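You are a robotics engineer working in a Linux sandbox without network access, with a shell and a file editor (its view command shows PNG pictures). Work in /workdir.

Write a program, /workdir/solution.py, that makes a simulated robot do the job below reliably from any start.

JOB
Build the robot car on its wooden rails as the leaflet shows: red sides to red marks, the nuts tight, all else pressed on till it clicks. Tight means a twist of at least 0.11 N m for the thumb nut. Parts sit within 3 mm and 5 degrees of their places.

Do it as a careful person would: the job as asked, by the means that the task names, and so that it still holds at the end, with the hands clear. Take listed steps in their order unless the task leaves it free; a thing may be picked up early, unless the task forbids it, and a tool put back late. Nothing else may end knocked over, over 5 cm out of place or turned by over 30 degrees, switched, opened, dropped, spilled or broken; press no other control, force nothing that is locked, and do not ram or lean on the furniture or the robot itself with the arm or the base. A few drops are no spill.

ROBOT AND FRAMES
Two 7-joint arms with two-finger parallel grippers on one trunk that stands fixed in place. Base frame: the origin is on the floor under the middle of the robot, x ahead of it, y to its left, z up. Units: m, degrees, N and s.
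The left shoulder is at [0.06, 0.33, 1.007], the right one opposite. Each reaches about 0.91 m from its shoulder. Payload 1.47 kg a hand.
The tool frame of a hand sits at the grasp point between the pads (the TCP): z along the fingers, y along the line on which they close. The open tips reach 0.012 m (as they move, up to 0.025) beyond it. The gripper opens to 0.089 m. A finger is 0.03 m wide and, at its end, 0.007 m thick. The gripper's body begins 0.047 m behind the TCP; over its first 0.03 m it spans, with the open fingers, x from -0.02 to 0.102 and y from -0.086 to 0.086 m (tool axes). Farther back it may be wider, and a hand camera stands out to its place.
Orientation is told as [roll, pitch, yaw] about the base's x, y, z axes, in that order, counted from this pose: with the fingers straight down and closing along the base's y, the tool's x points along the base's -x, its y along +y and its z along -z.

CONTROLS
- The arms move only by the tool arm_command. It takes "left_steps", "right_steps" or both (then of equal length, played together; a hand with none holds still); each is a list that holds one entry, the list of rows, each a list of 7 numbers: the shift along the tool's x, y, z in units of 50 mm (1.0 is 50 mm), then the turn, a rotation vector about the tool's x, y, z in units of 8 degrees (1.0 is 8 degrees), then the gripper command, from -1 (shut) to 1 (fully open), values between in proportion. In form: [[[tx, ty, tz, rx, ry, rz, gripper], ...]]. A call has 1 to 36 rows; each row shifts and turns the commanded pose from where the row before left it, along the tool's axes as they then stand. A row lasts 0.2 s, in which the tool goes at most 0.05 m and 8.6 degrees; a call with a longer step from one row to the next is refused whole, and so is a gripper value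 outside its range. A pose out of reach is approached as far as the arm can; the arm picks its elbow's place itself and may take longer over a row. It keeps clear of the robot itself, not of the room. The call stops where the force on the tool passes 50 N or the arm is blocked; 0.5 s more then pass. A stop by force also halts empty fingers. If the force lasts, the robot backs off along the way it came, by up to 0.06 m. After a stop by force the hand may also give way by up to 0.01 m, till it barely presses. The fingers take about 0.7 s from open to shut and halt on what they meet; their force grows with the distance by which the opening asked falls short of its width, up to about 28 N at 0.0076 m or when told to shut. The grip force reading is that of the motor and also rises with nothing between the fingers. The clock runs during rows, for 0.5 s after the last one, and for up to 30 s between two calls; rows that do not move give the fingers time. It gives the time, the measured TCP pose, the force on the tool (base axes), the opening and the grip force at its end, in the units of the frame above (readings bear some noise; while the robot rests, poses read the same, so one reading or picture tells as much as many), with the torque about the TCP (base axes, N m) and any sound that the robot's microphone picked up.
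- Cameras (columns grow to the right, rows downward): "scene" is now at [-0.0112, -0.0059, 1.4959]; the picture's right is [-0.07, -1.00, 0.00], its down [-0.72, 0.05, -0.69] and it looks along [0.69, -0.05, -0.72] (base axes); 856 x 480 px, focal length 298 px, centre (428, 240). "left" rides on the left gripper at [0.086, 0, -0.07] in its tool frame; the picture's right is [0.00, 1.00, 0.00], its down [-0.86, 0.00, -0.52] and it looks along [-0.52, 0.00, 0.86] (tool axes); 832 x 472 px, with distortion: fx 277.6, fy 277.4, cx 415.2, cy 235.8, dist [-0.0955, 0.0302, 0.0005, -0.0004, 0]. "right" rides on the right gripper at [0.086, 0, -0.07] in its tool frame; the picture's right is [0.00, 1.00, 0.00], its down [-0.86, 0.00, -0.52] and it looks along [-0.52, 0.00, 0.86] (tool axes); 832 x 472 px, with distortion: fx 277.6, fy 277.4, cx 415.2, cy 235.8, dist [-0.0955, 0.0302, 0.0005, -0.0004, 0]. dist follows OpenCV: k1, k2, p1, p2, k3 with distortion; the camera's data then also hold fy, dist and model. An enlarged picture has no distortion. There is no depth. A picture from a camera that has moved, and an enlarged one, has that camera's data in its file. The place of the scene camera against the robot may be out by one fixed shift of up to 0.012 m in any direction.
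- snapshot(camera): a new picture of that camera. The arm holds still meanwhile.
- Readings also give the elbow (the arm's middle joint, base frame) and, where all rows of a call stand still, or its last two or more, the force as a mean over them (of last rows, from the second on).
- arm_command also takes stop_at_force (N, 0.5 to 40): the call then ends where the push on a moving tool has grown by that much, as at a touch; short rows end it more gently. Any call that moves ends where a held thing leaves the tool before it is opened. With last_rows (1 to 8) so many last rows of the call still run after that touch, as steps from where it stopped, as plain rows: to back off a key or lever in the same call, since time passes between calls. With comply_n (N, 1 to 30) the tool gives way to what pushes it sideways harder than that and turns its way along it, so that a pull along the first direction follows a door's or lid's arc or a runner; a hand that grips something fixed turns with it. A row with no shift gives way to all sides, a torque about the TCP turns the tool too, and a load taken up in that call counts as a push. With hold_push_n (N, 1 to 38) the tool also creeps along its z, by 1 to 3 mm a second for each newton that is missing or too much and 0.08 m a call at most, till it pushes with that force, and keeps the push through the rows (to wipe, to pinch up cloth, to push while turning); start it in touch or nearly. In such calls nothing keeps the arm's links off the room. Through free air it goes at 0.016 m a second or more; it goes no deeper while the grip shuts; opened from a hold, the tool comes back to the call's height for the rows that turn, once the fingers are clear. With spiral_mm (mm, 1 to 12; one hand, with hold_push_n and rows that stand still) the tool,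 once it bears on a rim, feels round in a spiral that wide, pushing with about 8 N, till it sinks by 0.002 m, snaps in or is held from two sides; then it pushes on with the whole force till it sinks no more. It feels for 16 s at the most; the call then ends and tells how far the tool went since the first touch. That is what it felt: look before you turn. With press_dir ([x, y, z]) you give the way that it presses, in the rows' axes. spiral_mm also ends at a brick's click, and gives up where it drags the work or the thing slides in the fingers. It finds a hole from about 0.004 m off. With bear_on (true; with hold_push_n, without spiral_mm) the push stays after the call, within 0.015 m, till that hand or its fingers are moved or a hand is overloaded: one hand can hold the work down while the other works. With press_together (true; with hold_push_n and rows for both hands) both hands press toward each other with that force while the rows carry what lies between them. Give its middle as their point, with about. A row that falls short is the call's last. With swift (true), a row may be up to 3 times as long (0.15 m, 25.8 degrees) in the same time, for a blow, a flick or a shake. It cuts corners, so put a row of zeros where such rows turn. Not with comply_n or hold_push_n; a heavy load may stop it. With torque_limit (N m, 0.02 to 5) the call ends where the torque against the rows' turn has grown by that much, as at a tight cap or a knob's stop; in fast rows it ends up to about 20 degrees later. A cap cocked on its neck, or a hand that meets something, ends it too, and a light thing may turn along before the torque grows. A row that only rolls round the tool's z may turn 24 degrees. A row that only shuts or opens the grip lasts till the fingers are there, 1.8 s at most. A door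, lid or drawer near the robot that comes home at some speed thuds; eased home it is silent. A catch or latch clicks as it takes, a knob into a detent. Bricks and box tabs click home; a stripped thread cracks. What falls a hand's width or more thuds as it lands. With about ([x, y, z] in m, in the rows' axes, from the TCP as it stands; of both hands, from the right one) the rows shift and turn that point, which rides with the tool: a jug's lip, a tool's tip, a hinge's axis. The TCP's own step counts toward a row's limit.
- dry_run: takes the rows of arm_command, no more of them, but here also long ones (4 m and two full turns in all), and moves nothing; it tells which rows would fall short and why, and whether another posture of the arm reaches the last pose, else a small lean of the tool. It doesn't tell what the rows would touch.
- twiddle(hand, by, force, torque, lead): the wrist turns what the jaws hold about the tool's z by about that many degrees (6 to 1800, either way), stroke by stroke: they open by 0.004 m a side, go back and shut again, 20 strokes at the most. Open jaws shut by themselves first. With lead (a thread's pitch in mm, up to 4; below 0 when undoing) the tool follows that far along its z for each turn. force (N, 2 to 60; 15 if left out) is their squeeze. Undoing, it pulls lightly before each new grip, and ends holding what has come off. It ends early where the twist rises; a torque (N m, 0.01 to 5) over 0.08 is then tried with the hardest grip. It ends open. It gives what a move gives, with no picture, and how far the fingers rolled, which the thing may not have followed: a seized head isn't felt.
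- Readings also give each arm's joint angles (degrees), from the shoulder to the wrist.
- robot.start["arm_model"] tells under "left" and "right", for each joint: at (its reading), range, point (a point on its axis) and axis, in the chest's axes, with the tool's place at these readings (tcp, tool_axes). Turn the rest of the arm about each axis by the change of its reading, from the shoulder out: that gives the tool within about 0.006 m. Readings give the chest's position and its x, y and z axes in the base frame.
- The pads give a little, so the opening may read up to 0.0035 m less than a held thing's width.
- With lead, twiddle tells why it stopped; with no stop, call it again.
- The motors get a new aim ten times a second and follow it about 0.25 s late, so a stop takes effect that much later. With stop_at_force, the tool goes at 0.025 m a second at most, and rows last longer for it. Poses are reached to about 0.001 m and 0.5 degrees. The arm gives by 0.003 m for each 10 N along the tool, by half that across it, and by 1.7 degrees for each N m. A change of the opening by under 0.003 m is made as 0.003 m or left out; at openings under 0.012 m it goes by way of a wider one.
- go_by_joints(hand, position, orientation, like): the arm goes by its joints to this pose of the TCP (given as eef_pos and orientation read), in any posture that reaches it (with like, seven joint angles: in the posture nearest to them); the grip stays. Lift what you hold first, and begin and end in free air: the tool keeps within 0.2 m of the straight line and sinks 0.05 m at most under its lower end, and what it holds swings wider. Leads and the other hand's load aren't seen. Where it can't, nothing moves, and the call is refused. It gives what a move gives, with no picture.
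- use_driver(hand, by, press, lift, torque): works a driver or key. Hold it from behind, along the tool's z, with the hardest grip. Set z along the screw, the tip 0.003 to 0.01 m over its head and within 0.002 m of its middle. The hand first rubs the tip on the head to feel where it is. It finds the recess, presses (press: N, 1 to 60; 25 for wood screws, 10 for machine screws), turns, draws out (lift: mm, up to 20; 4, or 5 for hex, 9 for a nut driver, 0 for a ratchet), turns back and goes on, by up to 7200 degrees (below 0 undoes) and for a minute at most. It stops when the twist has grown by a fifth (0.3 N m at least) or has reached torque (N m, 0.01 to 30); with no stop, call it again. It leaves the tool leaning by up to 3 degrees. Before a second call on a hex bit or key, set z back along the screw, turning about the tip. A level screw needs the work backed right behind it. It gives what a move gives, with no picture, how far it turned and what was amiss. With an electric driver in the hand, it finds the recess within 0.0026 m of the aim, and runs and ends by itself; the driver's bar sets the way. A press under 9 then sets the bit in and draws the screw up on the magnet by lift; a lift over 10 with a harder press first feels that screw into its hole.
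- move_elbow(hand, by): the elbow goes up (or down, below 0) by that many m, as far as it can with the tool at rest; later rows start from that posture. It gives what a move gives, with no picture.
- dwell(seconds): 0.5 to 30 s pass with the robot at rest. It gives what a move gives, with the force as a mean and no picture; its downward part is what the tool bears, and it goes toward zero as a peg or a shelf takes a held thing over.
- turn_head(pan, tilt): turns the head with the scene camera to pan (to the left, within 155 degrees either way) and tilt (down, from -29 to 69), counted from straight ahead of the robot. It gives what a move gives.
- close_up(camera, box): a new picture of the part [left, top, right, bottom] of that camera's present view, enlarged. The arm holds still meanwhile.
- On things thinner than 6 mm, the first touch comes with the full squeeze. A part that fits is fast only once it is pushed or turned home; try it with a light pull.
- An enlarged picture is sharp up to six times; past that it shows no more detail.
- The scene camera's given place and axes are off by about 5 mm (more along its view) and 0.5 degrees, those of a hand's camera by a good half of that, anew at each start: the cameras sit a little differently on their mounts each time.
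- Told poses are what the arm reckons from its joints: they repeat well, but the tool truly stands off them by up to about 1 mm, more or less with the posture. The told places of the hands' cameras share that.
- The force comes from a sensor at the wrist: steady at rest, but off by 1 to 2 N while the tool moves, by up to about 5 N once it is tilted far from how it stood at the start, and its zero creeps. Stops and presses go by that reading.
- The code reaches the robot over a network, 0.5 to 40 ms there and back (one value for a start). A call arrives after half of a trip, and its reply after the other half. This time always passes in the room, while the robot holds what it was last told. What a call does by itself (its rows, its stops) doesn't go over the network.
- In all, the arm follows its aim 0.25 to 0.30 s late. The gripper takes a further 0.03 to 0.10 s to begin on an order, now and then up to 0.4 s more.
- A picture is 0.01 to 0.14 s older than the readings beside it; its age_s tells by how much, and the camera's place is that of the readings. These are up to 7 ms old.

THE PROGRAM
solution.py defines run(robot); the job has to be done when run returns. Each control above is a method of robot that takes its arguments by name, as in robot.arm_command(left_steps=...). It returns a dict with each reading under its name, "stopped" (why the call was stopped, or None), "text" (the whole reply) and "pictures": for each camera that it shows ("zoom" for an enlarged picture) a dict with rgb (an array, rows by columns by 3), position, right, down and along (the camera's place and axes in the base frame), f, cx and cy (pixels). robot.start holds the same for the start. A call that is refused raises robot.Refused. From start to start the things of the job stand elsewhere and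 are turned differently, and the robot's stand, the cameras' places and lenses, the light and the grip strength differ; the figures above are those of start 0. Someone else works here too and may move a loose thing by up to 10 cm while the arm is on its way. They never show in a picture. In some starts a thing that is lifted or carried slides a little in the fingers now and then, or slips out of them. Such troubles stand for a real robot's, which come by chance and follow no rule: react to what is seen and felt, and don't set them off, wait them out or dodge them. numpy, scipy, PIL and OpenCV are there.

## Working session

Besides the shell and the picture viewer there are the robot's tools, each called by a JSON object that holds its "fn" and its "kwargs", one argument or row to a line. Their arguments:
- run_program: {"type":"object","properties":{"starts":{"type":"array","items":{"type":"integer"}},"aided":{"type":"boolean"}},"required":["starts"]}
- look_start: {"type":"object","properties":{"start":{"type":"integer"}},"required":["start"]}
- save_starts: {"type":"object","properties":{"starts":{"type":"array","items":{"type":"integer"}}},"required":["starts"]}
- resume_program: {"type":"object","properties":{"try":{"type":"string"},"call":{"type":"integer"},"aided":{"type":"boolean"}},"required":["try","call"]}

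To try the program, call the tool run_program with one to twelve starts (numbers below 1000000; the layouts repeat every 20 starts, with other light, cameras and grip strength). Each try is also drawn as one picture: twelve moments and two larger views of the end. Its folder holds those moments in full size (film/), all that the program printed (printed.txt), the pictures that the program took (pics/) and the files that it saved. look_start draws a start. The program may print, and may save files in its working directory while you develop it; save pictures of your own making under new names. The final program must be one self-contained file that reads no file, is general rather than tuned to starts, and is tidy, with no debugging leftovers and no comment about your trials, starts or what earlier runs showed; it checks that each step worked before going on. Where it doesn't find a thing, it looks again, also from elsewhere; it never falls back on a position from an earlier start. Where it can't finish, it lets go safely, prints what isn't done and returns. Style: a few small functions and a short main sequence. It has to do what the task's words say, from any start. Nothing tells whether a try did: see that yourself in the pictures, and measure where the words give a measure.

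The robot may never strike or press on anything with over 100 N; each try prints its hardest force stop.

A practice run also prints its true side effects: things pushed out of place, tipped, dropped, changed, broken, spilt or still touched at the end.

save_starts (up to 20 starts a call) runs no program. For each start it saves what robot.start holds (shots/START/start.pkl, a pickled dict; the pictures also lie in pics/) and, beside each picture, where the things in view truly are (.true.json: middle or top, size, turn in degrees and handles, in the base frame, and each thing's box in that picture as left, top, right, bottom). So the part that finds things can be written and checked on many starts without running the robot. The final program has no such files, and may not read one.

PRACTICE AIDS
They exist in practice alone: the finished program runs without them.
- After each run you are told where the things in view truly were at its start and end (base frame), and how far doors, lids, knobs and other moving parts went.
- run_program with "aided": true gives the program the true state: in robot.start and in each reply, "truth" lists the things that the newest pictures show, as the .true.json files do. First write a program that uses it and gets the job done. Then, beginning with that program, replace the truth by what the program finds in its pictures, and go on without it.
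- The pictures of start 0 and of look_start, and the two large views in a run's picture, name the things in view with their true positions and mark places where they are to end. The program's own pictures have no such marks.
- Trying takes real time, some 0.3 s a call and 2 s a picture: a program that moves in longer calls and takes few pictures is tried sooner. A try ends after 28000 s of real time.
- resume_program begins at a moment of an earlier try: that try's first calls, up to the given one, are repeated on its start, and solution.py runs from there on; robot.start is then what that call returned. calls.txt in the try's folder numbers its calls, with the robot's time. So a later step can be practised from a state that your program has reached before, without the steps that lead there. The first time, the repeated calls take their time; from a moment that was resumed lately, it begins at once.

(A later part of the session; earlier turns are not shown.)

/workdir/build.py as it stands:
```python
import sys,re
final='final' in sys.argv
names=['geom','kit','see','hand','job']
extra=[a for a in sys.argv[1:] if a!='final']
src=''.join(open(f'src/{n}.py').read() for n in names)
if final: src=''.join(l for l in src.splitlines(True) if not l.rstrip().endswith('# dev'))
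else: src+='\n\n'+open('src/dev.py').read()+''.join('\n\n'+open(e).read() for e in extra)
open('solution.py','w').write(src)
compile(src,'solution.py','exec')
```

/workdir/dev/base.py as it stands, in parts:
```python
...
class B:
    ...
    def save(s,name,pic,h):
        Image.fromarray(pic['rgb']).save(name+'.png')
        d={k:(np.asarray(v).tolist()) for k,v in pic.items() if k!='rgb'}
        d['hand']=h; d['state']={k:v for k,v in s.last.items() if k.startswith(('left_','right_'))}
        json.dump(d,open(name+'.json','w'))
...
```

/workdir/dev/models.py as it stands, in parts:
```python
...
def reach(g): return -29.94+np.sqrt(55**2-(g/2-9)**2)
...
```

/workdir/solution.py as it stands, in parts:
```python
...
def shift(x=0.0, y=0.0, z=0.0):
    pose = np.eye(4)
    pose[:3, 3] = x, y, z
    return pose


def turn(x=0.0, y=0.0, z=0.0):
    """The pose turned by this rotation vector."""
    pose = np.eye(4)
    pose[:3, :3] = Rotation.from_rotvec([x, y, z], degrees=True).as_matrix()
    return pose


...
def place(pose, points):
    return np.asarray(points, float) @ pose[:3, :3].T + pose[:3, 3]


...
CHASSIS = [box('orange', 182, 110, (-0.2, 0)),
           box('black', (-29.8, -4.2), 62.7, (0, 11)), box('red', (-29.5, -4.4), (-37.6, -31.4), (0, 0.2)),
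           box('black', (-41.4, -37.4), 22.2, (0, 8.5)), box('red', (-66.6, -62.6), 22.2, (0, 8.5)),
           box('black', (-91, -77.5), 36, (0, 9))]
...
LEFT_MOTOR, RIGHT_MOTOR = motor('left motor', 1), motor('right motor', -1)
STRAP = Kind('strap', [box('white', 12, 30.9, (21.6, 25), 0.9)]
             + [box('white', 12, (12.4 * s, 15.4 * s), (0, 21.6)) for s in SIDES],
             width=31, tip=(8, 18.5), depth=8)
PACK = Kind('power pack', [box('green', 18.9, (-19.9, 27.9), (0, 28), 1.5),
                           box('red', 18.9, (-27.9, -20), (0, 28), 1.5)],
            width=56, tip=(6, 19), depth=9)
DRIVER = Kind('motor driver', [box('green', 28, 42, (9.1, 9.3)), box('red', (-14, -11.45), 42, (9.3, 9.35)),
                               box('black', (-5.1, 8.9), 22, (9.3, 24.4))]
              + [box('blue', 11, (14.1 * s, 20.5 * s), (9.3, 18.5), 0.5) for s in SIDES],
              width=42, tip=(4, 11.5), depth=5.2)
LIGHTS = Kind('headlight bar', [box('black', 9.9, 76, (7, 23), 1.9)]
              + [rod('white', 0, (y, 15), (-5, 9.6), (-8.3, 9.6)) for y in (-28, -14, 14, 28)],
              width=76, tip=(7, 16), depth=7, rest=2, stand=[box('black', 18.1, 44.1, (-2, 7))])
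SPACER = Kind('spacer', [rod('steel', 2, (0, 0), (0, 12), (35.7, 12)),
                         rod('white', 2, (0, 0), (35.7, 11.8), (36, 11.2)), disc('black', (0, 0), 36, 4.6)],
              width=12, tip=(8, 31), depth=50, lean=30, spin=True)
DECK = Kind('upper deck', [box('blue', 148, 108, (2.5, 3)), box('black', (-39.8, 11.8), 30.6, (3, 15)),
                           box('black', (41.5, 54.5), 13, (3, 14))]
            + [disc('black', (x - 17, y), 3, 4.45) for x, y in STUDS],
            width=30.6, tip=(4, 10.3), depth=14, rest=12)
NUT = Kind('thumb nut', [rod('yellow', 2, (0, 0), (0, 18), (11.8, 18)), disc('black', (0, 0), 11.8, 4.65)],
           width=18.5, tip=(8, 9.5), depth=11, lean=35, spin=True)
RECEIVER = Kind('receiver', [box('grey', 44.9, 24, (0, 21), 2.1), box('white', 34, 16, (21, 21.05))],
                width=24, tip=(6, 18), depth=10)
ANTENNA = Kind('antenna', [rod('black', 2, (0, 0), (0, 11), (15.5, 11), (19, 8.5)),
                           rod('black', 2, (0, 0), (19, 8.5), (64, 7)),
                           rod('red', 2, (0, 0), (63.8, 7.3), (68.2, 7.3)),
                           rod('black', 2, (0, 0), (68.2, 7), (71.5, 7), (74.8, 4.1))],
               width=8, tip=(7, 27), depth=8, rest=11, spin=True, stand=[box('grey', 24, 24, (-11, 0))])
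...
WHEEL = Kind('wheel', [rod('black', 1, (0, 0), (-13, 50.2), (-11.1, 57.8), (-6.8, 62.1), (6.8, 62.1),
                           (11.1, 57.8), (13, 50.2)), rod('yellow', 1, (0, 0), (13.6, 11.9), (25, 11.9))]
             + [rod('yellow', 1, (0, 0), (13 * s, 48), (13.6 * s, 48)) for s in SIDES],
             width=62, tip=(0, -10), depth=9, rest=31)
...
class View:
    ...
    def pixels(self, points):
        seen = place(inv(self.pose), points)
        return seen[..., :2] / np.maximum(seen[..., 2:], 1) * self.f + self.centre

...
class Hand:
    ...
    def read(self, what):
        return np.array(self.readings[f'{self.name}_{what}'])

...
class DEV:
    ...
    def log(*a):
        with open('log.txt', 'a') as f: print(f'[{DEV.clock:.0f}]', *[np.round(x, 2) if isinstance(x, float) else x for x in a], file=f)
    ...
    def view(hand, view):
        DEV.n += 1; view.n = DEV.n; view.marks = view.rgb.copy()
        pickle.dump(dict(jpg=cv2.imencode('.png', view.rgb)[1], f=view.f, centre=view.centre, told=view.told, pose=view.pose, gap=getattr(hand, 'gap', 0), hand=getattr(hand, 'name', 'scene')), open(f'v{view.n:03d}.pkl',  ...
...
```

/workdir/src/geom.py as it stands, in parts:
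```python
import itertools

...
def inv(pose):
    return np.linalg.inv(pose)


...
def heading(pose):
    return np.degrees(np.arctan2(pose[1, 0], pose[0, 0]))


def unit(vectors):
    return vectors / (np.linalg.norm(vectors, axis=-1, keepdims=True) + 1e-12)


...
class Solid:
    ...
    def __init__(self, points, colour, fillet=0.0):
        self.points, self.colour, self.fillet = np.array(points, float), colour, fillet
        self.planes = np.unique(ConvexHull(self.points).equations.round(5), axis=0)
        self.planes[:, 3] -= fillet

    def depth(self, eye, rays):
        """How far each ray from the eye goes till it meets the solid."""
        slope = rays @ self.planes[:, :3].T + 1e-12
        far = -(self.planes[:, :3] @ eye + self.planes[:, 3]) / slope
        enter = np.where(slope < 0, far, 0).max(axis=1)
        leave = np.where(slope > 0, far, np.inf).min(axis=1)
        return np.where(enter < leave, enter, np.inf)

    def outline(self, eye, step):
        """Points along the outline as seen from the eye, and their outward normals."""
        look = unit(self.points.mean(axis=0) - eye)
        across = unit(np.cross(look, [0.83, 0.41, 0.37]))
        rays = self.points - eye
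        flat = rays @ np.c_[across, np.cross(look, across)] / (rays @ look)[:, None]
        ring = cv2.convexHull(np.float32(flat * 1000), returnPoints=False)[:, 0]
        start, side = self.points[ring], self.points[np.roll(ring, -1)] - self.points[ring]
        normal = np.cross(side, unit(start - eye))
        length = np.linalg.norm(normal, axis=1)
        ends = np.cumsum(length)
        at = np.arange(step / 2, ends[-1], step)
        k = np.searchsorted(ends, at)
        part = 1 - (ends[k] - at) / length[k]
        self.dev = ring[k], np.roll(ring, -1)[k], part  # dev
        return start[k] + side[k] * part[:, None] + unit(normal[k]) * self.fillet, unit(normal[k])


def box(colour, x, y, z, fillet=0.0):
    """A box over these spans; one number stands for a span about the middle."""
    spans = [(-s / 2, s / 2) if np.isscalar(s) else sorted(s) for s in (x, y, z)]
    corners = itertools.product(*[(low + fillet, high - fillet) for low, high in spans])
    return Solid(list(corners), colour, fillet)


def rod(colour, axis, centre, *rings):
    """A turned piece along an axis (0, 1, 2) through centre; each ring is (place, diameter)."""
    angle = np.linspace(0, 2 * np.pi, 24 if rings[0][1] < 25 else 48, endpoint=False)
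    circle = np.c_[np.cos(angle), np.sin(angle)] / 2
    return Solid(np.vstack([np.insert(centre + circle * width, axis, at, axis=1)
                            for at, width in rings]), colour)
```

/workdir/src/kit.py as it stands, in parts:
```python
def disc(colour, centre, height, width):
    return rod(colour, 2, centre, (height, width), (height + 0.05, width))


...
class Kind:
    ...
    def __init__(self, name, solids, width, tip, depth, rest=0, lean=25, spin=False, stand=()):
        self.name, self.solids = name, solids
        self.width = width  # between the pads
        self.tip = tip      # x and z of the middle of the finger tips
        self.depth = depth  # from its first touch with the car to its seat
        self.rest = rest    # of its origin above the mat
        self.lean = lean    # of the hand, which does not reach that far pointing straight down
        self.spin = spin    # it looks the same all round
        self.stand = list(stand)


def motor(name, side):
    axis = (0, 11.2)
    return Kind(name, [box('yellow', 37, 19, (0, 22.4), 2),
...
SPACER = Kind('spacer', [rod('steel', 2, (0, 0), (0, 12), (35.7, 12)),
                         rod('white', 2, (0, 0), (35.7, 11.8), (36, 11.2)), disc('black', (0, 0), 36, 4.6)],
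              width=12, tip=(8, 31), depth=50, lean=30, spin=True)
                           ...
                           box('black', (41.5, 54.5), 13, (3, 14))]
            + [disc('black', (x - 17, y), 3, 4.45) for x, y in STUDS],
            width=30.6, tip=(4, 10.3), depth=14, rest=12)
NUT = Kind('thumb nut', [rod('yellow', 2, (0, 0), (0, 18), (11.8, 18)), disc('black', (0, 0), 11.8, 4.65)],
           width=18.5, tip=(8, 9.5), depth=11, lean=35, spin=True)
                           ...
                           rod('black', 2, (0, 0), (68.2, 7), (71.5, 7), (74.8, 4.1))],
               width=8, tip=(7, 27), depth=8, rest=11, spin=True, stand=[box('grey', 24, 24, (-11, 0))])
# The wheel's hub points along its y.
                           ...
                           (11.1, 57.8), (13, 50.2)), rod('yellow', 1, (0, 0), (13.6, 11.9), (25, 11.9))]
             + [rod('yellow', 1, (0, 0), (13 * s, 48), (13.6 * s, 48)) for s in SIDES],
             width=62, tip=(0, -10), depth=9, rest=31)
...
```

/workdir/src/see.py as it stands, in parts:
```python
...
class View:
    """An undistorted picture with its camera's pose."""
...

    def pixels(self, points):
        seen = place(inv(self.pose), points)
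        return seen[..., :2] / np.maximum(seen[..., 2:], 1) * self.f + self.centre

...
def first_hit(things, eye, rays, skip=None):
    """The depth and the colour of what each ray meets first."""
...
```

View /tmp/m.png

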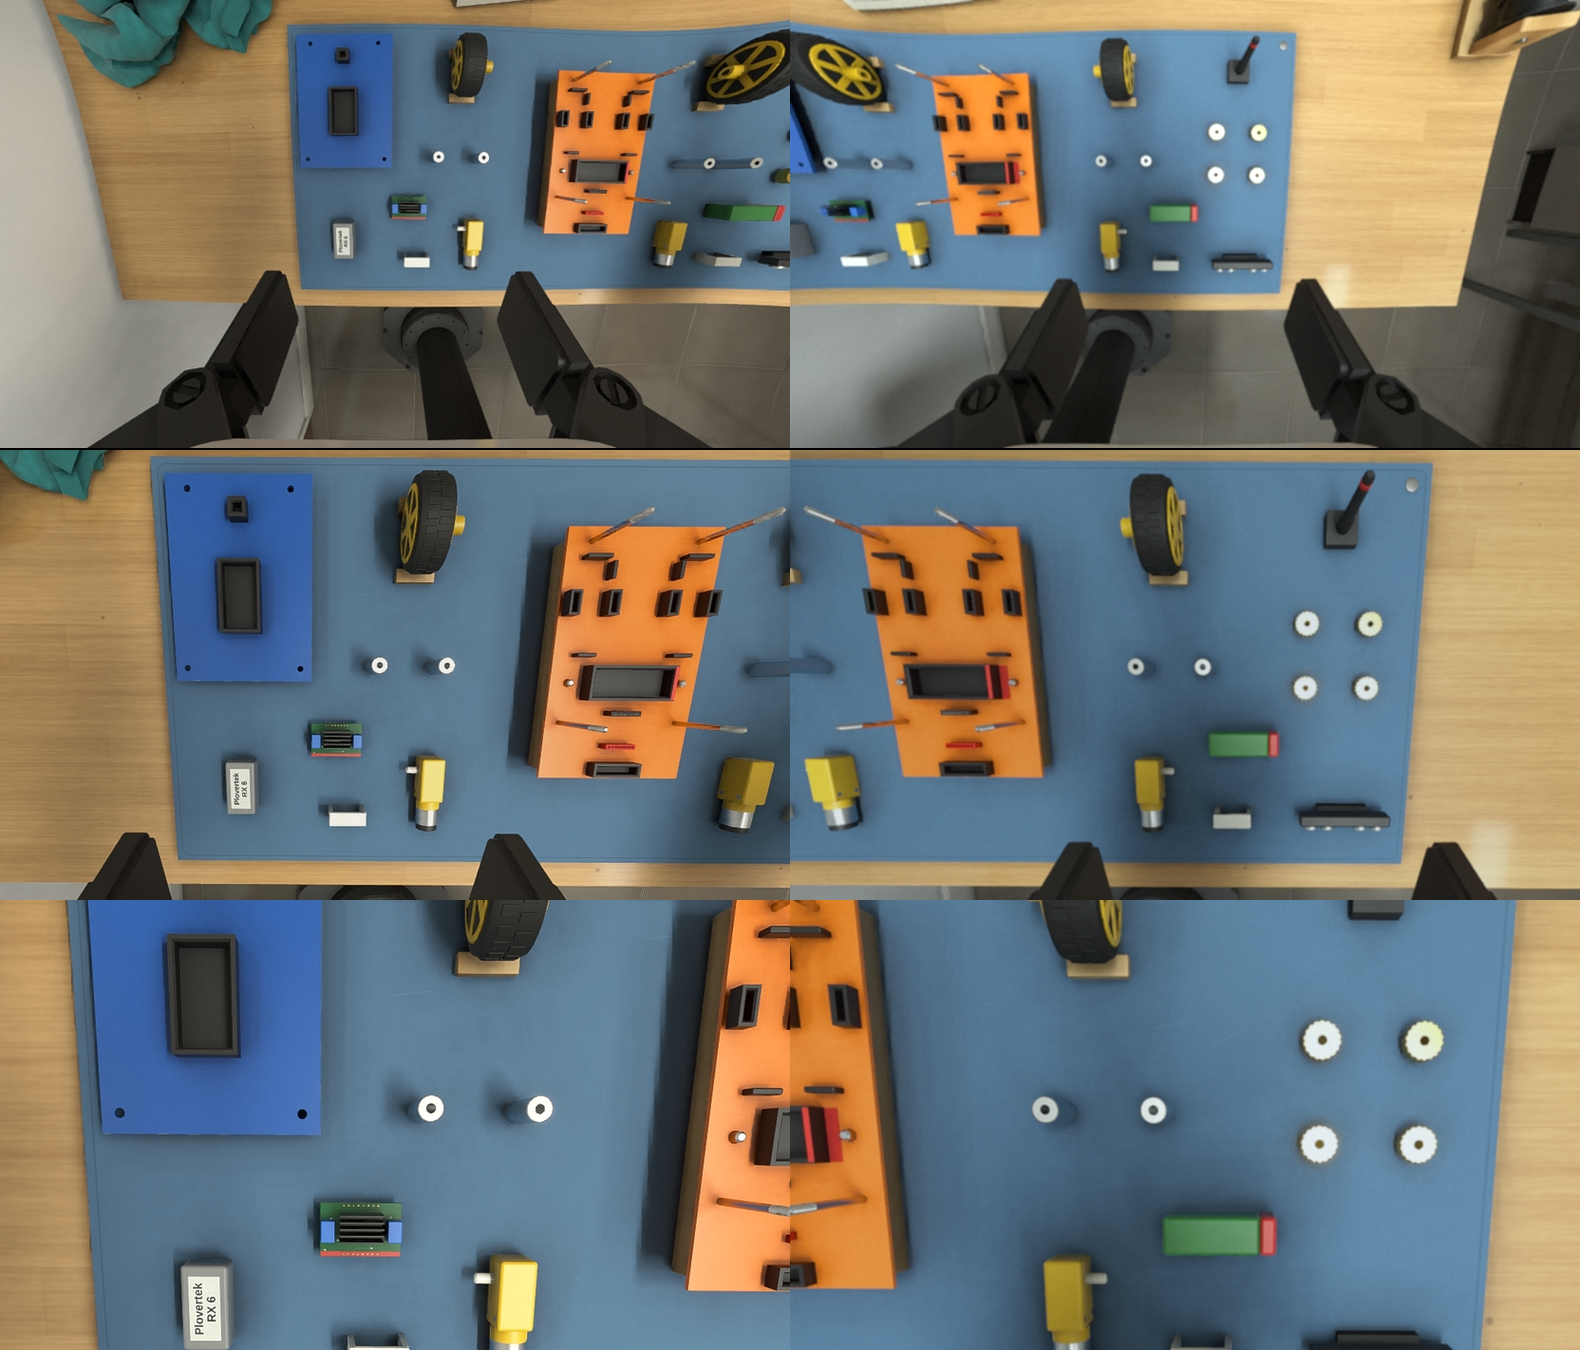

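```bash
cd /workdir/runs; cat > ../dev/loadv.py <<'E'
import pickle, cv2, numpy as np, sys
sys.path.insert(0,'/workdir')
def load(path, S):
    d=pickle.load(open(path,'rb'))
    t=d['told']
    pic=dict(rgb=cv2.imdecode(d['jpg'],1),f=d['f'],cx=d['centre'][0]+.5,cy=d['centre'][1]+.5,position=t[:3,3]/1000,right=t[:3,0],down=t[:3,1],along=t[:3,2])
    v=S.View(pic,np.linalg.inv(t)@d['pose'])
    v.tool=v.told@np.linalg.inv(S.MOUNT); v.gap=d['gap']; v.side=d['hand']; v.marks=v.rgb.copy()
    return v
E
python3 - <<'E'
import pickle,cv2,numpy as np
from PIL import Image
W=Image.new('RGB',(416*4,236*6))
k=0
for s in range(1,13):
    for n in (7,5):
        d=pickle.load(open(f'008_start{s}/v{n:03d}.pkl','rb'))
        W.paste(Image.fromarray(cv2.imdecode(d['jpg'],1)).resize((416,236),Image.LANCZOS),((k%4)*416,(k//4)*236)); k+=1
W.save('/tmp/m.png')
E
```

```text
(no output)
```

View /tmp/m.png

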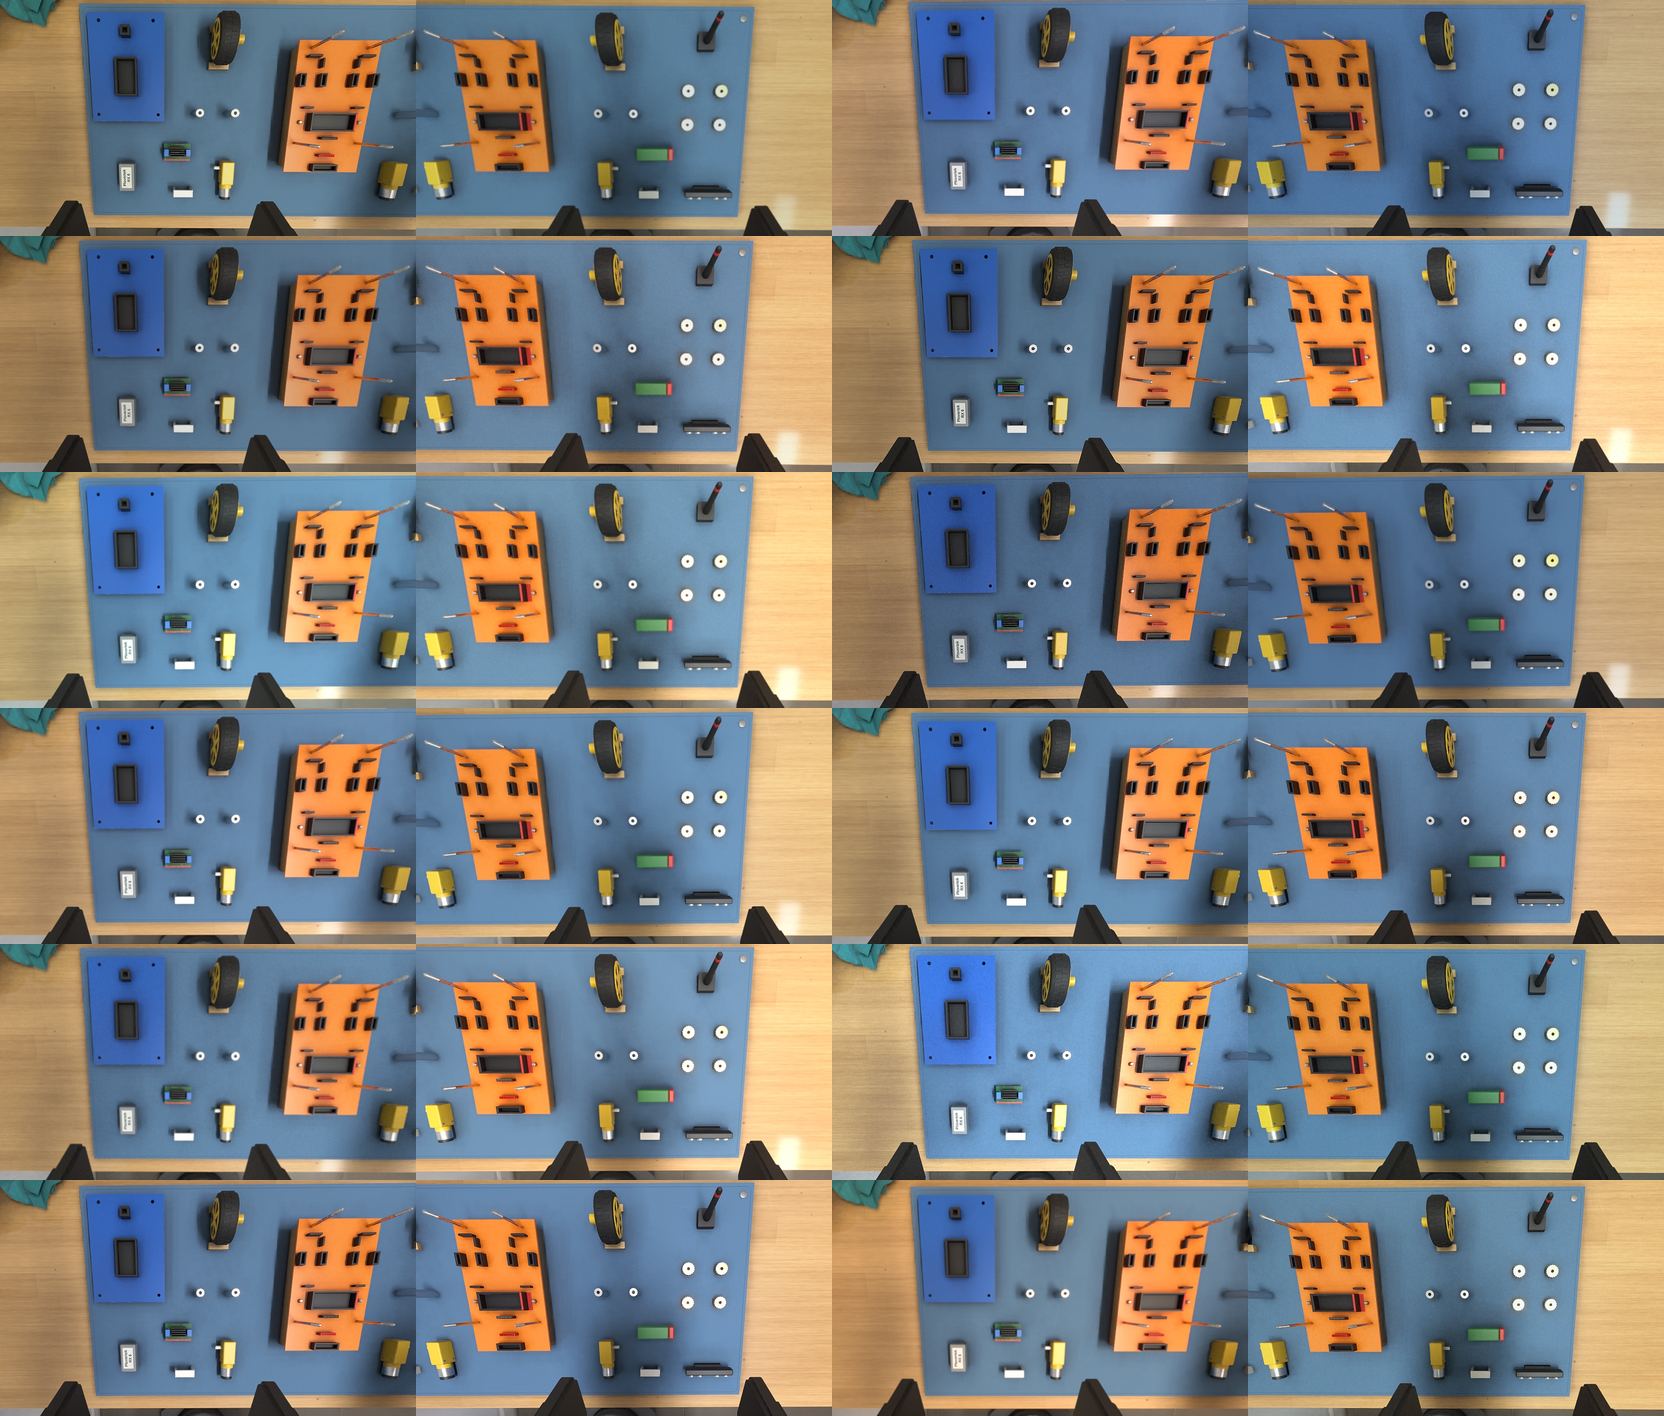

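```bash
cd /workdir; cat > dev/colstat.py <<'E'
import sys; sys.path[:0]=['/workdir','/workdir/dev']
import solution as S, numpy as np, cv2, loadv
from solution import *
np.set_printoptions(precision=2,suppress=True,linewidth=200)
things=[(CHASSIS,shift(716.5,-55,784)),(LEFT_MOTOR.solids,shift(619,80,751)),(RIGHT_MOTOR.solids,shift(619,-190,751)),(STRAP.solids,shift(587,150,751)),(STRAP.solids,shift(587,-260,751)),
 (PACK.solids,shift(652,-270,751)),(DRIVER.solids,shift(652,160,751)),(LIGHTS.solids+LIGHTS.stand,shift(587,-355,753)),(DECK.solids,shift(774,235,763)),(RECEIVER.solids,shift(611,240,751)),(ANTENNA.solids+ANTENNA.stand,shift(816,-345,762)),
 (WHEEL.solids,shift(807,100,782)@turn(z=180)),(WHEEL.solids,shift(807,-210,782))]+[(SPACER.solids,shift(712,y,751)) for y in (80,130,-190,-240)]+[(NUT.solids,shift(x,y,751)) for x in (697,747) for y in (-320,-370)]
data={}
for s in range(1,13):
  for n in (5,7):
    v=loadv.load(f'runs/008_start{s}/v{n:03d}.pkl',S)
    eye=v.pose[:3,3]
    lab=np.zeros(v.rgb.shape[:2],np.int32); names=['none']
    items=[]
    for k,(solids,pose) in enumerate(things):
        for so in solids: items.append((place(pose,so.points)[:,2].max(),k,so,pose))
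    for _,k,so,pose in sorted(items,key=lambda t:t[0]):
        px=v.pixels(place(pose,so.points))
        nm=f'{k:02d}{so.colour}'
        if nm not in names: names.append(nm)
        cv2.fillConvexPoly(lab,cv2.convexHull(np.int32(px.round())),names.index(nm))
    rgb=cv2.GaussianBlur(np.float32(v.rgb),(0,0),0.8)
    blue=(rgb[...,2]>rgb[...,0]*1.4)&(rgb[...,2]>rgb[...,1]*1.1)
    mat=np.median(rgb[blue],axis=0)
    if s<5: print(s,n,mat)
    wb=rgb*np.array([80,120,160])/mat
    for i,nm in enumerate(names):
        m=cv2.erode(np.uint8(lab==i),np.ones((3,3)))>0
        if i==0: 
            data.setdefault('mat',[]).append(wb[m&blue][::20]); data.setdefault('wood',[]).append(wb[m&(rgb[...,0]>rgb[...,2]*1.3)][::20])
        else: data.setdefault(nm,[]).append(wb[m])
for nm in sorted(data):
    d=np.vstack(data[nm])
    if len(d)<20: continue
    hsv=cv2.cvtColor(np.float32(d[None]/255),cv2.COLOR_RGB2HSV)[0]
    if 'red' in nm: hsv[:,0]=(hsv[:,0]+180)%360-180
    print(f'{nm:10s}',len(d),'H',np.percentile(hsv[:,0],[3,15,50,85,97]).round(),'S',np.percentile(hsv[:,1],[3,15,50,85,97]),'V',np.percentile(hsv[:,2],[3,15,50,85,97]))
E
python3 dev/colstat.py
```

```text
1 5 [ 81.85 115.8  142.12]
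1 7 [ 85.   113.43 139.9 ]
2 5 [ 72.83 107.76 148.89]
2 7 [ 87.09 116.46 157.66]
3 5 [ 96.31 123.96 150.69]
3 7 [ 79.63 104.6  132.84]
4 5 [104.05 140.39 175.56]
4 7 [ 80.17 108.07 139.54]
00black    182268 H [  3.  20. 194. 226. 353.] S [0.04 0.09 0.16 0.62 0.78] V [0.06 0.15 0.23 0.4  0.67]
00orange   683752 H [25. 28. 30. 33. 38.] S [0.38 0.57 0.69 0.76 0.8 ] V [0.52 0.73 0.81 0.87 0.92]
00red      7755 H [ 0.  1.  6. 17. 25.] S [0.58 0.63 0.71 0.81 0.9 ] V [0.44 0.57 0.63 0.72 0.79]
00steel    23854 H [  9.  19.  28. 212. 343.] S [0.09 0.22 0.55 0.8  0.89] V [0.39 0.46 0.56 0.71 0.83]
00white    10952 H [ 27. 185. 204. 210. 211.] S [0.05 0.12 0.2  0.42 0.5 ] V [0.45 0.51 0.57 0.7  0.83]
01black    2022 H [196. 204. 209. 211. 213.] S [0.15 0.21 0.39 0.47 0.51] V [0.18 0.25 0.4  0.56 0.63]
01steel    13141 H [ 54.  75. 202. 210. 212.] S [0.08 0.13 0.19 0.47 0.64] V [0.32 0.46 0.66 0.9  1.01]
01white    798 H [ 60. 153. 181. 200. 207.] S [0.07 0.09 0.11 0.28 0.45] V [0.21 0.44 0.77 0.93 0.97]
01yellow   36000 H [52. 53. 56. 69. 77.] S [0.28 0.36 0.62 0.71 0.74] V [0.36 0.48 0.79 0.92 0.94]
02black    2062 H [187. 199. 207. 211. 212.] S [0.11 0.17 0.32 0.45 0.48] V [0.11 0.15 0.22 0.31 0.38]
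02steel    13195 H [ 50.  65. 198. 208. 210.] S [0.08 0.12 0.18 0.48 0.67] V [0.19 0.32 0.54 0.71 0.96]
02white    822 H [ 52.  75. 166. 195. 206.] S [0.05 0.06 0.08 0.26 0.64] V [0.25 0.35 0.48 0.6  0.69]
02yellow   36241 H [50. 51. 52. 53. 54.] S [0.49 0.62 0.69 0.72 0.75] V [0.26 0.31 0.51 0.65 0.71]
03white    7312 H [160. 179. 192. 205. 208.] S [0.07 0.09 0.13 0.23 0.37] V [0.37 0.52 0.95 1.02 1.08]
04white    6884 H [183. 189. 193. 202. 208.] S [0.08 0.1  0.12 0.19 0.42] V [0.21 0.32 0.66 0.75 0.79]
05green    16199 H [135. 137. 139. 143. 160.] S [0.37 0.39 0.43 0.47 0.51] V [0.28 0.42 0.51 0.56 0.59]
05red      1660 H [-12.  -4.  -3.   0.   9.] S [0.41 0.43 0.46 0.53 0.59] V [0.35 0.55 0.71 0.76 0.79]
06black    6471 H [149. 162. 190. 197. 204.] S [0.1  0.13 0.15 0.26 0.41] V [0.08 0.13 0.21 0.27 0.39]
06blue     1969 H [201. 211. 216. 217. 218.] S [0.5  0.56 0.59 0.65 0.67] V [0.36 0.6  0.86 0.92 0.93]
06green    5433 H [ 38. 132. 148. 175. 212.] S [0.2  0.31 0.39 0.5  0.61] V [0.23 0.3  0.39 0.47 0.62]
06red      1350 H [-145. -122.   -5.   21.   61.] S [0.13 0.17 0.28 0.36 0.41] V [0.4  0.47 0.53 0.62 0.67]
07black    19085 H [202. 204. 207. 212. 216.] S [0.16 0.17 0.19 0.31 0.46] V [0.14 0.15 0.23 0.47 0.48]
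07white    1567 H [197. 204. 206. 209. 210.] S [0.11 0.16 0.19 0.29 0.41] V [0.35 0.42 0.61 0.83 0.93]
08black    48670 H [180. 189. 196. 217. 220.] S [0.1  0.12 0.14 0.41 0.71] V [0.09 0.15 0.21 0.27 0.51]
08blue     319671 H [217. 217. 218. 218. 219.] S [0.65 0.69 0.72 0.74 0.75] V [0.52 0.66 0.71 0.74 0.76]
09grey     4603 H [183. 189. 195. 199. 205.] S [0.12 0.13 0.15 0.18 0.26] V [0.43 0.56 0.62 0.67 0.86]
09white    9182 H [168. 174. 182. 190. 198.] S [0.07 0.11 0.13 0.14 0.16] V [0.58 0.66 0.84 0.93 0.96]
10black    8948 H [200. 204. 209. 214. 353.] S [0.14 0.17 0.21 0.34 0.48] V [0.11 0.13 0.16 0.27 0.49]
10grey     10472 H [202. 204. 207. 211. 213.] S [0.16 0.16 0.18 0.4  0.48] V [0.17 0.22 0.32 0.36 0.48]
10red      216 H [-150. -108.   -7.   -2.   -1.] S [0.1  0.22 0.5  0.66 0.7 ] V [0.15 0.17 0.33 0.47 0.52]
11black    61574 H [ 50.  54. 186. 195. 204.] S [0.08 0.1  0.13 0.49 0.61] V [0.13 0.16 0.21 0.32 0.46]
11yellow   1590 H [ 52.  53.  54. 143. 208.] S [0.14 0.35 0.51 0.72 0.76] V [0.44 0.52 0.69 0.8  0.84]
12black    61668 H [ 49.  52. 201. 207. 211.] S [0.09 0.14 0.16 0.54 0.65] V [0.13 0.16 0.21 0.45 0.6 ]
12yellow   1570 H [ 52.  53.  55. 194. 211.] S [0.13 0.25 0.58 0.73 0.76] V [0.42 0.49 0.66 0.75 0.78]
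13black    249 H [158. 178. 190. 198. 201.] S [0.07 0.09 0.12 0.15 0.21] V [0.33 0.38 0.68 0.96 1.02]
13steel    9751 H [207. 209. 212. 213. 215.] S [0.44 0.47 0.5  0.53 0.55] V [0.34 0.43 0.47 0.49 0.55]
13white    1219 H [161. 184. 197. 205. 207.] S [0.07 0.09 0.15 0.27 0.39] V [0.49 0.65 0.89 1.01 1.08]
14black    243 H [159. 178. 189. 195. 200.] S [0.07 0.09 0.12 0.15 0.2 ] V [0.29 0.36 0.63 0.95 1.02]
14steel    520 H [201. 207. 208. 209. 209.] S [0.25 0.44 0.48 0.51 0.53] V [0.29 0.32 0.37 0.47 0.62]
14white    1222 H [162. 184. 196. 205. 208.] S [0.07 0.09 0.15 0.26 0.4 ] V [0.44 0.61 0.89 1.01 1.06]
15black    250 H [194. 197. 201. 205. 207.] S [0.13 0.15 0.16 0.19 0.22] V [0.15 0.21 0.35 0.68 0.81]
15steel    9421 H [208. 208. 210. 212. 214.] S [0.37 0.42 0.47 0.52 0.54] V [0.32 0.37 0.41 0.43 0.47]
15white    1207 H [198. 201. 204. 209. 211.] S [0.12 0.14 0.16 0.25 0.4 ] V [0.53 0.65 0.8  0.82 0.84]
16black    251 H [198. 200. 203. 207. 209.] S [0.12 0.15 0.17 0.19 0.21] V [0.22 0.29 0.44 0.75 0.9 ]
16steel    546 H [208. 210. 211. 211. 212.] S [0.26 0.41 0.5  0.52 0.54] V [0.37 0.39 0.42 0.46 0.62]
16white    1192 H [195. 199. 205. 210. 211.] S [0.1  0.13 0.17 0.22 0.35] V [0.48 0.69 0.9  0.95 0.98]
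17black    200 H [ 52.  55.  71. 190. 205.] S [0.05 0.08 0.15 0.29 0.39] V [0.4  0.42 0.54 0.79 0.92]
17yellow   3839 H [159. 183. 203. 210. 211.] S [0.05 0.08 0.14 0.2  0.21] V [0.55 0.86 0.95 1.01 1.08]
18black    195 H [ 50.  53.  69. 191. 206.] S [0.07 0.09 0.18 0.39 0.52] V [0.31 0.33 0.46 0.76 0.93]
18yellow   4435 H [ 98. 155. 200. 209. 211.] S [0.05 0.07 0.14 0.2  0.22] V [0.33 0.62 0.94 1.   1.07]
19black    237 H [ 51.  55.  75. 194. 204.] S [0.06 0.09 0.16 0.34 0.43] V [0.29 0.32 0.48 0.82 0.92]
19yellow   4540 H [ 93. 153. 199. 208. 211.] S [0.05 0.08 0.14 0.2  0.22] V [0.42 0.75 0.94 0.99 1.07]
20black    227 H [ 49.  53.  66. 164. 199.] S [0.08 0.1  0.22 0.51 0.62] V [0.22 0.26 0.42 0.79 0.91]
20yellow   5059 H [ 72.  90. 162. 196. 206.] S [0.06 0.09 0.13 0.2  0.34] V [0.3  0.53 0.9  0.94 1.06]
mat        223173 H [206. 207. 209. 211. 212.] S [0.45 0.48 0.49 0.5  0.51] V [0.33 0.51 0.63 0.68 0.71]
wood       117710 H [38. 41. 43. 45. 55.] S [0.16 0.28 0.34 0.38 0.43] V [0.27 0.56 0.66 0.77 0.83]
```

```bash
cd /workdir; python3 - <<'E'
import re
k=open('src/kit.py').read()
k=k.replace("disc('black', (0, 0), 36, 4.6)","disc('hole', (0, 0), 36, 4.6)").replace("disc('black', (x - 17, y), 3, 4.45)","disc('hole', (x - 17, y), 3, 4.45)")
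k=k.replace("rod('yellow', 2, (0, 0), (0, 18), (11.8, 18)), disc('black', (0, 0), 11.8, 4.65)","rod('brass', 2, (0, 0), (0, 18), (11.8, 18)), disc('hole', (0, 0), 11.8, 4.65)")
k=k.replace("[rod('yellow', 1, (0, 0), (13 * s, 48)","[rod('spokes', 1, (0, 0), (13 * s, 48)")
k=k.replace("box('grey', 24, 24, (-11, 0))","box('black', 24, 24, (-11, 0))")
open('src/kit.py','w').write(k)
E
cat > src/find.py <<'E'


def colour_masks(view):
    """For each colour of the kit, the pixels that may show it. The mat sets the white balance."""
    red, green, blue = np.moveaxis(view.smooth, -1, 0)
    mat = view.smooth[(blue > 1.3 * red) & (blue < 2.3 * red) & (blue > 1.1 * green)]
    gain = np.array([86, 116, 146]) / np.median(mat, axis=0) if len(mat) > 5000 else 1
    hue, pure, light = cv2.split(cv2.cvtColor(np.float32(view.smooth * gain / 255), cv2.COLOR_RGB2HSV))

    def tint(middle, spread, least, most=1.0):
        return (abs((hue - middle + 180) % 360 - 180) < spread) & (pure > least) & (pure <= most)

    masks = {'red': tint(355, 22, 0.25), 'orange': tint(27, 12, 0.52), 'yellow': tint(60, 16, 0.3),
             'green': tint(135, 38, 0.22), 'blue': tint(222, 12, 0.53),
             'white': (pure < 0.22) & (light > 0.33), 'grey': (pure < 0.22) & (light > 0.18),
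             'black': (pure < 0.3) & (light < 0.47) | (light < 0.15),
             'hole': light < cv2.morphologyEx(light, cv2.MORPH_CLOSE, np.ones((25, 25))) - 0.12,
             'mat': tint(208, 14, 0.27, 0.57) | tint(38, 9, 0.25, 0.56)}
    masks['brass'] = masks['white'] | tint(60, 30, 0.2)
    masks['spokes'] = masks['yellow'] | masks['black']
    return {colour: np.uint8(mask) for colour, mask in masks.items()}


def blobs(view, mask, height):
    """The outline of each patch of a mask, as it would lie at this height."""
    mask = cv2.morphologyEx(mask, cv2.MORPH_OPEN, np.ones((3, 3)))
    eye, found = view.pose[:3, 3], []
    for outline in cv2.findContours(mask, cv2.RETR_LIST, cv2.CHAIN_APPROX_SIMPLE)[0]:
        if cv2.contourArea(outline, True) < -20:
            rays = np.c_[(outline[:, 0] - view.centre) / view.f, np.ones(len(outline))] @ view.pose[:3, :3].T
            found.append(np.float32(eye + rays * (height - eye[2]) / rays[:, 2:])[:, :2])
    return found


def match(view, things, poses, reach):
    """How well the colours of these things fit the picture at the best of some poses, each shifted
    by up to reach. Gives that score, from 0 to 1, and that pose."""
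    points = place(poses[0], np.vstack([place(pose, s.points) for solids, pose in things for s in solids]))
    eye, middle = view.pose[:3, 3], (points.min(axis=0) + points.max(axis=0)) / 2
    flat = (points - eye)[:, :2] * (middle[2] - eye[2]) / (points[:, 2:] - eye[2]) + eye[:2]
    radius = np.linalg.norm(flat - middle[:2], axis=1).max() * 1.1 + 5
    cell = radius / 36
    margin = int(reach / cell) + 1
    steps = np.arange(-36 - margin, 37 + margin) * cell
    grid = middle + np.stack(np.broadcast_arrays(steps[:, None], steps, 0), axis=-1)
    seen = {colour: np.float32(cv2.remap(mask, np.float32(view.pixels(grid)), None, cv2.INTER_NEAREST))
            for colour, mask in view.masks.items()}
    rays = unit(grid[margin:-margin, margin:-margin] - eye).reshape(-1, 3)
    best = 0.0, poses[0]
    for pose in poses:
        drawn = first_hit([(solids, pose @ own) for solids, own in things], eye, rays)[1].reshape(73, 73)
        drawn[(cv2.dilate(np.uint8(drawn != 'mat'), np.ones((7, 7))) == 0)] = 'steel'
        total = weights = 0
        for colour in set(drawn.flat) - {'steel'}:
            patch = np.float32(drawn == colour)
            share = cv2.matchTemplate(seen[colour], patch, cv2.TM_CCORR) / patch.sum()
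            total, weights = total + np.log(share + 0.1) * patch.sum() ** 0.4, weights + patch.sum() ** 0.4
        score, (column, row) = cv2.minMaxLoc(np.exp(total / weights) - 0.1)[1::2]
        if score > best[0]:
            best = score, shift((row - margin) * cell, (column - margin) * cell) @ pose
    return best


def locate(view, kind, mat):
    """Where parts of this kind stand in the picture: scores and poses, the best first."""
    things = [(kind.solids + kind.stand, np.eye(4))]
    centre, found = kind.centre, []
    for outline in blobs(view, view.masks[kind.colour], mat + kind.rest + centre[2]):
        spot, size, _ = cv2.minAreaRect(outline)
        if not kind.size.min() / 3 < max(size) < 1.6 * kind.size.max():
            continue
        score, pose, span = 1, shift(*spot, mat + kind.rest) @ shift(*-centre[:2]), 180
        for span, step, least in (180, 15, 0.45), (10, 2.5, 0.6):
            yaws = [0] if kind.spin else np.arange(-span, span, step)
            score, pose = match(view, things, [pose @ shift(*centre) @ turn(z=yaw) @ shift(*-centre) for yaw in yaws],
                                kind.size.max() / 3 if span > 10 else 4)
            if score < least:
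                break
        else:
            found.append((score, pose))
    return sorted(found, key=lambda hit: -hit[0])
E
python3 - <<'E'
import re
k=open('/workdir/src/kit.py').read()
k=k.replace("""        self.stand = list(stand)
""","""        self.stand = list(stand)
        points = np.vstack([solid.points for solid in solids])
        self.size, self.centre = np.ptp(points, axis=0), (points.min(axis=0) + points.max(axis=0)) / 2
        self.colour = next(s.colour for s in solids if s.colour != 'steel')
""")
open('/workdir/src/kit.py','w').write(k)
k=open('/workdir/src/see.py').read()
k=k.replace("""    def pixels(self, points):""","""    @functools.cached_property
    def masks(self):
        return colour_masks(self)

    def pixels(self, points):""")
open('/workdir/src/see.py','w').write(k)
k=open('/workdir/src/geom.py').read()
k=k.replace("import itertools","import functools\nimport itertools")
open('/workdir/src/geom.py','w').write(k)
k=open('/workdir/build.py').read()
k=k.replace("'see',","'see','find',")
open('/workdir/build.py','w').write(k)
E
python3 build.py
cat > dev/t_locate.py <<'E'
import sys,time; sys.path[:0]=['/workdir','/workdir/dev']
import solution as S, numpy as np, cv2, loadv
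from solution import *
for s in map(int,sys.argv[1:]):
  for n in (5,7):
    v=loadv.load(f'runs/008_start{s}/v{n:03d}.pkl',S)
    for kind in (LEFT_MOTOR,RIGHT_MOTOR,STRAP,PACK,DRIVER,LIGHTS,SPACER,DECK,NUT,RECEIVER,ANTENNA,WHEEL):
        t=time.time(); r=locate(v,kind,751)
        print(s,n,f'{kind.name:14s} {time.time()-t:.1f}s',*[f'{sc:.2f}({p[0,3]:.0f},{p[1,3]:.0f},{heading(p):.0f})' for sc,p in r])
E
python3 dev/t_locate.py 1
```

```text
Traceback (most recent call last):
  File "/workdir/dev/t_locate.py", line 8, in <module>
    t=time.time(); r=locate(v,kind,751)
                     ~~~~~~^^^^^^^^^^^^
  File "/workdir/solution.py", line 425, in locate
    spot, size, _ = cv2.minAreaRect(outline)
                    ~~~~~~~~~~~~~~~^^^^^^^^^
cv2.error: OpenCV(4.12.0) /io/opencv/modules/imgproc/src/convhull.cpp:143: error: (-215:Assertion failed) total >= 0 && (depth == CV_32F || depth == CV_32S) in function 'convexHull'
```

```bash
cd /workdir; sed -i 's/found.append(np.float32(eye + rays \* (height - eye\[2\]) \/ rays\[:, 2:\])\[:, :2\])/found.append(np.float32(eye[:2] + rays[:, :2] * (height - eye[2]) \/ rays[:, 2:]))/' src/find.py; python3 build.py; python3 dev/t_locate.py 1
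```

```text
1 5 left motor     1.9s 0.85(619,80,-5)
1 5 right motor    1.8s 0.70(618,-192,-2) 0.63(619,80,-5)
1 5 strap          3.8s 0.77(584,-261,-180) 0.66(749,-366,-48) 0.66(748,-317,-22) 0.66(690,-368,-108) 0.65(692,-321,-102)
1 5 power pack     0.2s 0.85(650,-272,0)
1 5 motor driver   0.3s
1 5 headlight bar  10.4s 0.90(584,-356,0)
1 5 spacer         0.6s 0.93(711,-191,0) 0.87(711,-240,0) 0.75(584,59,0) 0.74(526,-318,0) 0.67(741,-364,0) 0.65(695,-364,0) 0.64(834,-389,0)
1 5 upper deck     0.0s
1 5 thumb nut      0.3s 0.78(712,-238,0) 0.73(744,-372,0) 0.70(712,-184,0) 0.69(693,-371,0) 0.66(744,-323,0)
1 5 receiver       4.3s
1 5 antenna        0.8s 0.90(815,-346,0) 0.90(815,-347,0)
1 5 wheel          15.8s 0.72(807,-211,-2) 0.68(806,-204,-175) 0.61(795,-206,-178)
1 7 left motor     1.9s 0.83(619,80,2) 0.66(622,-187,-160)
1 7 right motor    1.8s 0.85(619,-189,2) 0.70(619,80,2)
1 7 strap          3.4s 0.86(587,150,178) 0.71(607,231,-92)
1 7 power pack     0.3s
1 7 motor driver   0.8s 0.72(652,160,0) 0.71(651,161,-2)
1 7 headlight bar  10.8s
1 7 spacer         0.6s 0.94(712,79,0) 0.94(712,129,0) 0.66(584,88,0) 0.65(599,161,0) 0.60(582,-171,0)
1 7 upper deck     0.9s 0.92(776,234,0)
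1 7 thumb nut      0.2s 0.72(713,125,0) 0.70(712,71,0)
1 7 receiver       4.6s 0.94(611,240,-180)
1 7 antenna        0.8s 0.65(648,159,0)
1 7 wheel          18.5s 0.88(809,100,-180) 0.73(794,97,-25)
```

```bash
cd /workdir; python3 - <<'E'
k=open('src/kit.py').read()
k=k.replace("[rod('brass', 2, (0, 0), (0, 18), (11.8, 18)), disc('hole', (0, 0), 11.8, 4.65)]","[rod('steel', 2, (0, 0), (0, 18), (11.7, 18)), disc('brass', (0, 0), 11.7, 18),\n                         disc('hole', (0, 0), 11.8, 4.65)]")
open('src/kit.py','w').write(k)
k=open('src/geom.py').read()
old=k[k.index("    def depth(self"):k.index("    def outline")]
new='''    def depth(self, eye, rays):
        """How far each ray from the eye goes till it meets the solid."""
        way, depth = self.middle - eye, np.full(len(rays), np.inf)
        near = (rays @ way) ** 2 > way @ way - self.radius ** 2
        slope = np.float32(rays[near] @ self.planes[:, :3].T + 1e-12)
        far = np.float32(-self.planes[:, :3] @ eye - self.planes[:, 3]) / slope
        enter = (far * (slope < 0)).max(axis=1)
        leave = np.where(slope > 0, far, np.inf).min(axis=1)
        depth[near] = np.where(enter < leave, enter, np.inf)
        return depth

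'''
k=k.replace(old,new)
k=k.replace("""        self.planes[:, 3] -= fillet
""","""        self.planes[:, 3] -= fillet
        self.middle = self.points.mean(axis=0)
        self.radius = np.linalg.norm(self.points - self.middle, axis=1).max() + 2 * fillet
""").replace("look = unit(self.points.mean(axis=0) - eye)","look = unit(self.middle - eye)").replace("        self.dev = ring[k], np.roll(ring, -1)[k], part  # dev\n","")
open('src/geom.py','w').write(k)
k=open('src/find.py').read()
k=k.replace("return {colour: np.uint8(mask) for colour, mask in masks.items()}","return {colour: cv2.dilate(np.uint8(mask), np.ones((3, 3))) for colour, mask in masks.items()}")
k=k.replace("mask = cv2.morphologyEx(mask, cv2.MORPH_OPEN, np.ones((3, 3)))","mask = cv2.morphologyEx(mask, cv2.MORPH_OPEN, np.ones((5, 5)))")
k=k.replace("if not kind.size.min() / 3 < max(size) < 1.6 * kind.size.max():","if not np.median(kind.size) / 2 < max(size) < 2 * kind.size.max() or min(size) < kind.size.min() / 3:")
open('src/find.py','w').write(k)
E
python3 build.py; python3 dev/t_locate.py 1
```

```text
1 5 left motor     0.6s 0.95(618,81,-2) 0.68(620,-192,-2)
1 5 right motor    0.6s 0.84(618,-190,0) 0.76(617,79,-10)
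1 5 strap          1.7s 0.92(585,-261,-178) 0.73(691,-322,-108) 0.72(741,-324,-55) 0.72(691,-368,-108) 0.72(749,-366,-48) 0.65(714,-242,-130) 0.64(578,69,-70) 0.63(586,-198,-158) 0.62(664,45,-175) 0.60(719,-190,-112) 0.60(819,35,-20)
1 5 power pack     0.2s 0.98(650,-271,0)
1 5 motor driver   0.2s
1 5 headlight bar  4.0s 0.98(584,-356,0) 0.65(805,-199,-75)
1 5 spacer         0.4s 1.00(711,-190,0) 0.99(711,-240,0) 0.83(585,61,0) 0.78(835,-389,0) 0.71(741,-364,0) 0.71(694,-363,0) 0.70(703,-312,0) 0.69(737,-310,0) 0.66(582,-195,0) 0.65(634,-212,0) 0.62(597,-253,0) 0.62(525,-493,0)
1 5 upper deck     0.0s
1 5 thumb nut      0.3s 0.91(746,-371,0) 0.91(712,-238,0) 0.89(711,-184,0) 0.83(694,-372,0) 0.81(746,-320,0) 0.81(783,-220,0) 0.68(695,-324,0) 0.67(779,72,0) 0.63(820,-45,0) 0.63(813,-179,0) 0.62(846,-398,0)
1 5 receiver       3.0s 0.62(580,-364,-90)
1 5 antenna        0.5s 0.97(815,-347,0) 0.97(815,-347,0)
1 5 wheel          1.3s 0.84(806,-210,-2)
1 7 left motor     0.7s 0.96(618,79,0) 0.79(622,-188,-160)
1 7 right motor    0.6s 0.96(618,-190,0) 0.86(619,81,2)
1 7 strap          1.9s 0.98(587,150,-178) 0.76(605,232,-97) 0.64(663,-162,175) 0.64(587,88,-27) 0.62(719,131,-60) 0.61(585,-182,172)
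1 7 power pack     0.2s
1 7 motor driver   0.2s 0.86(652,160,2)
1 7 headlight bar  4.0s 0.67(806,87,72) 0.65(798,89,50)
1 7 spacer         0.4s 1.00(712,78,0) 1.00(712,129,0) 0.77(585,87,0) 0.76(634,102,0) 0.75(599,162,0) 0.71(584,-172,0) 0.62(525,299,0) 0.62(526,47,0)
1 7 upper deck     0.2s 0.97(776,234,0)
1 7 thumb nut      0.2s 0.88(712,72,0) 0.86(712,126,0) 0.77(784,107,0) 0.67(589,140,0) 0.62(822,-68,0)
1 7 receiver       2.4s 0.99(610,240,-180)
1 7 antenna        0.4s 0.75(648,159,0)
1 7 wheel          1.7s 0.96(808,99,-180)
```

```bash
cd /workdir; cat > dev/t_masks.py <<'E'
import sys,time; sys.path[:0]=['/workdir','/workdir/dev']
import solution as S, numpy as np, cv2, loadv
from solution import *
from PIL import Image
v=loadv.load(sys.argv[1],S)
ims=[v.rgb]+[np.uint8(v.rgb*0.35+165*v.masks[c][...,None]*np.array([1,1,0])) for c in sys.argv[2:]]
while len(ims)%2: ims.append(ims[0]*0)
Image.fromarray(np.vstack([np.hstack(ims[i:i+2]) for i in range(0,len(ims),2)])).save('/tmp/m.png')
E
python3 dev/t_masks.py runs/008_start1/v005.pkl mat brass hole black white
```

```text
(no output)
```

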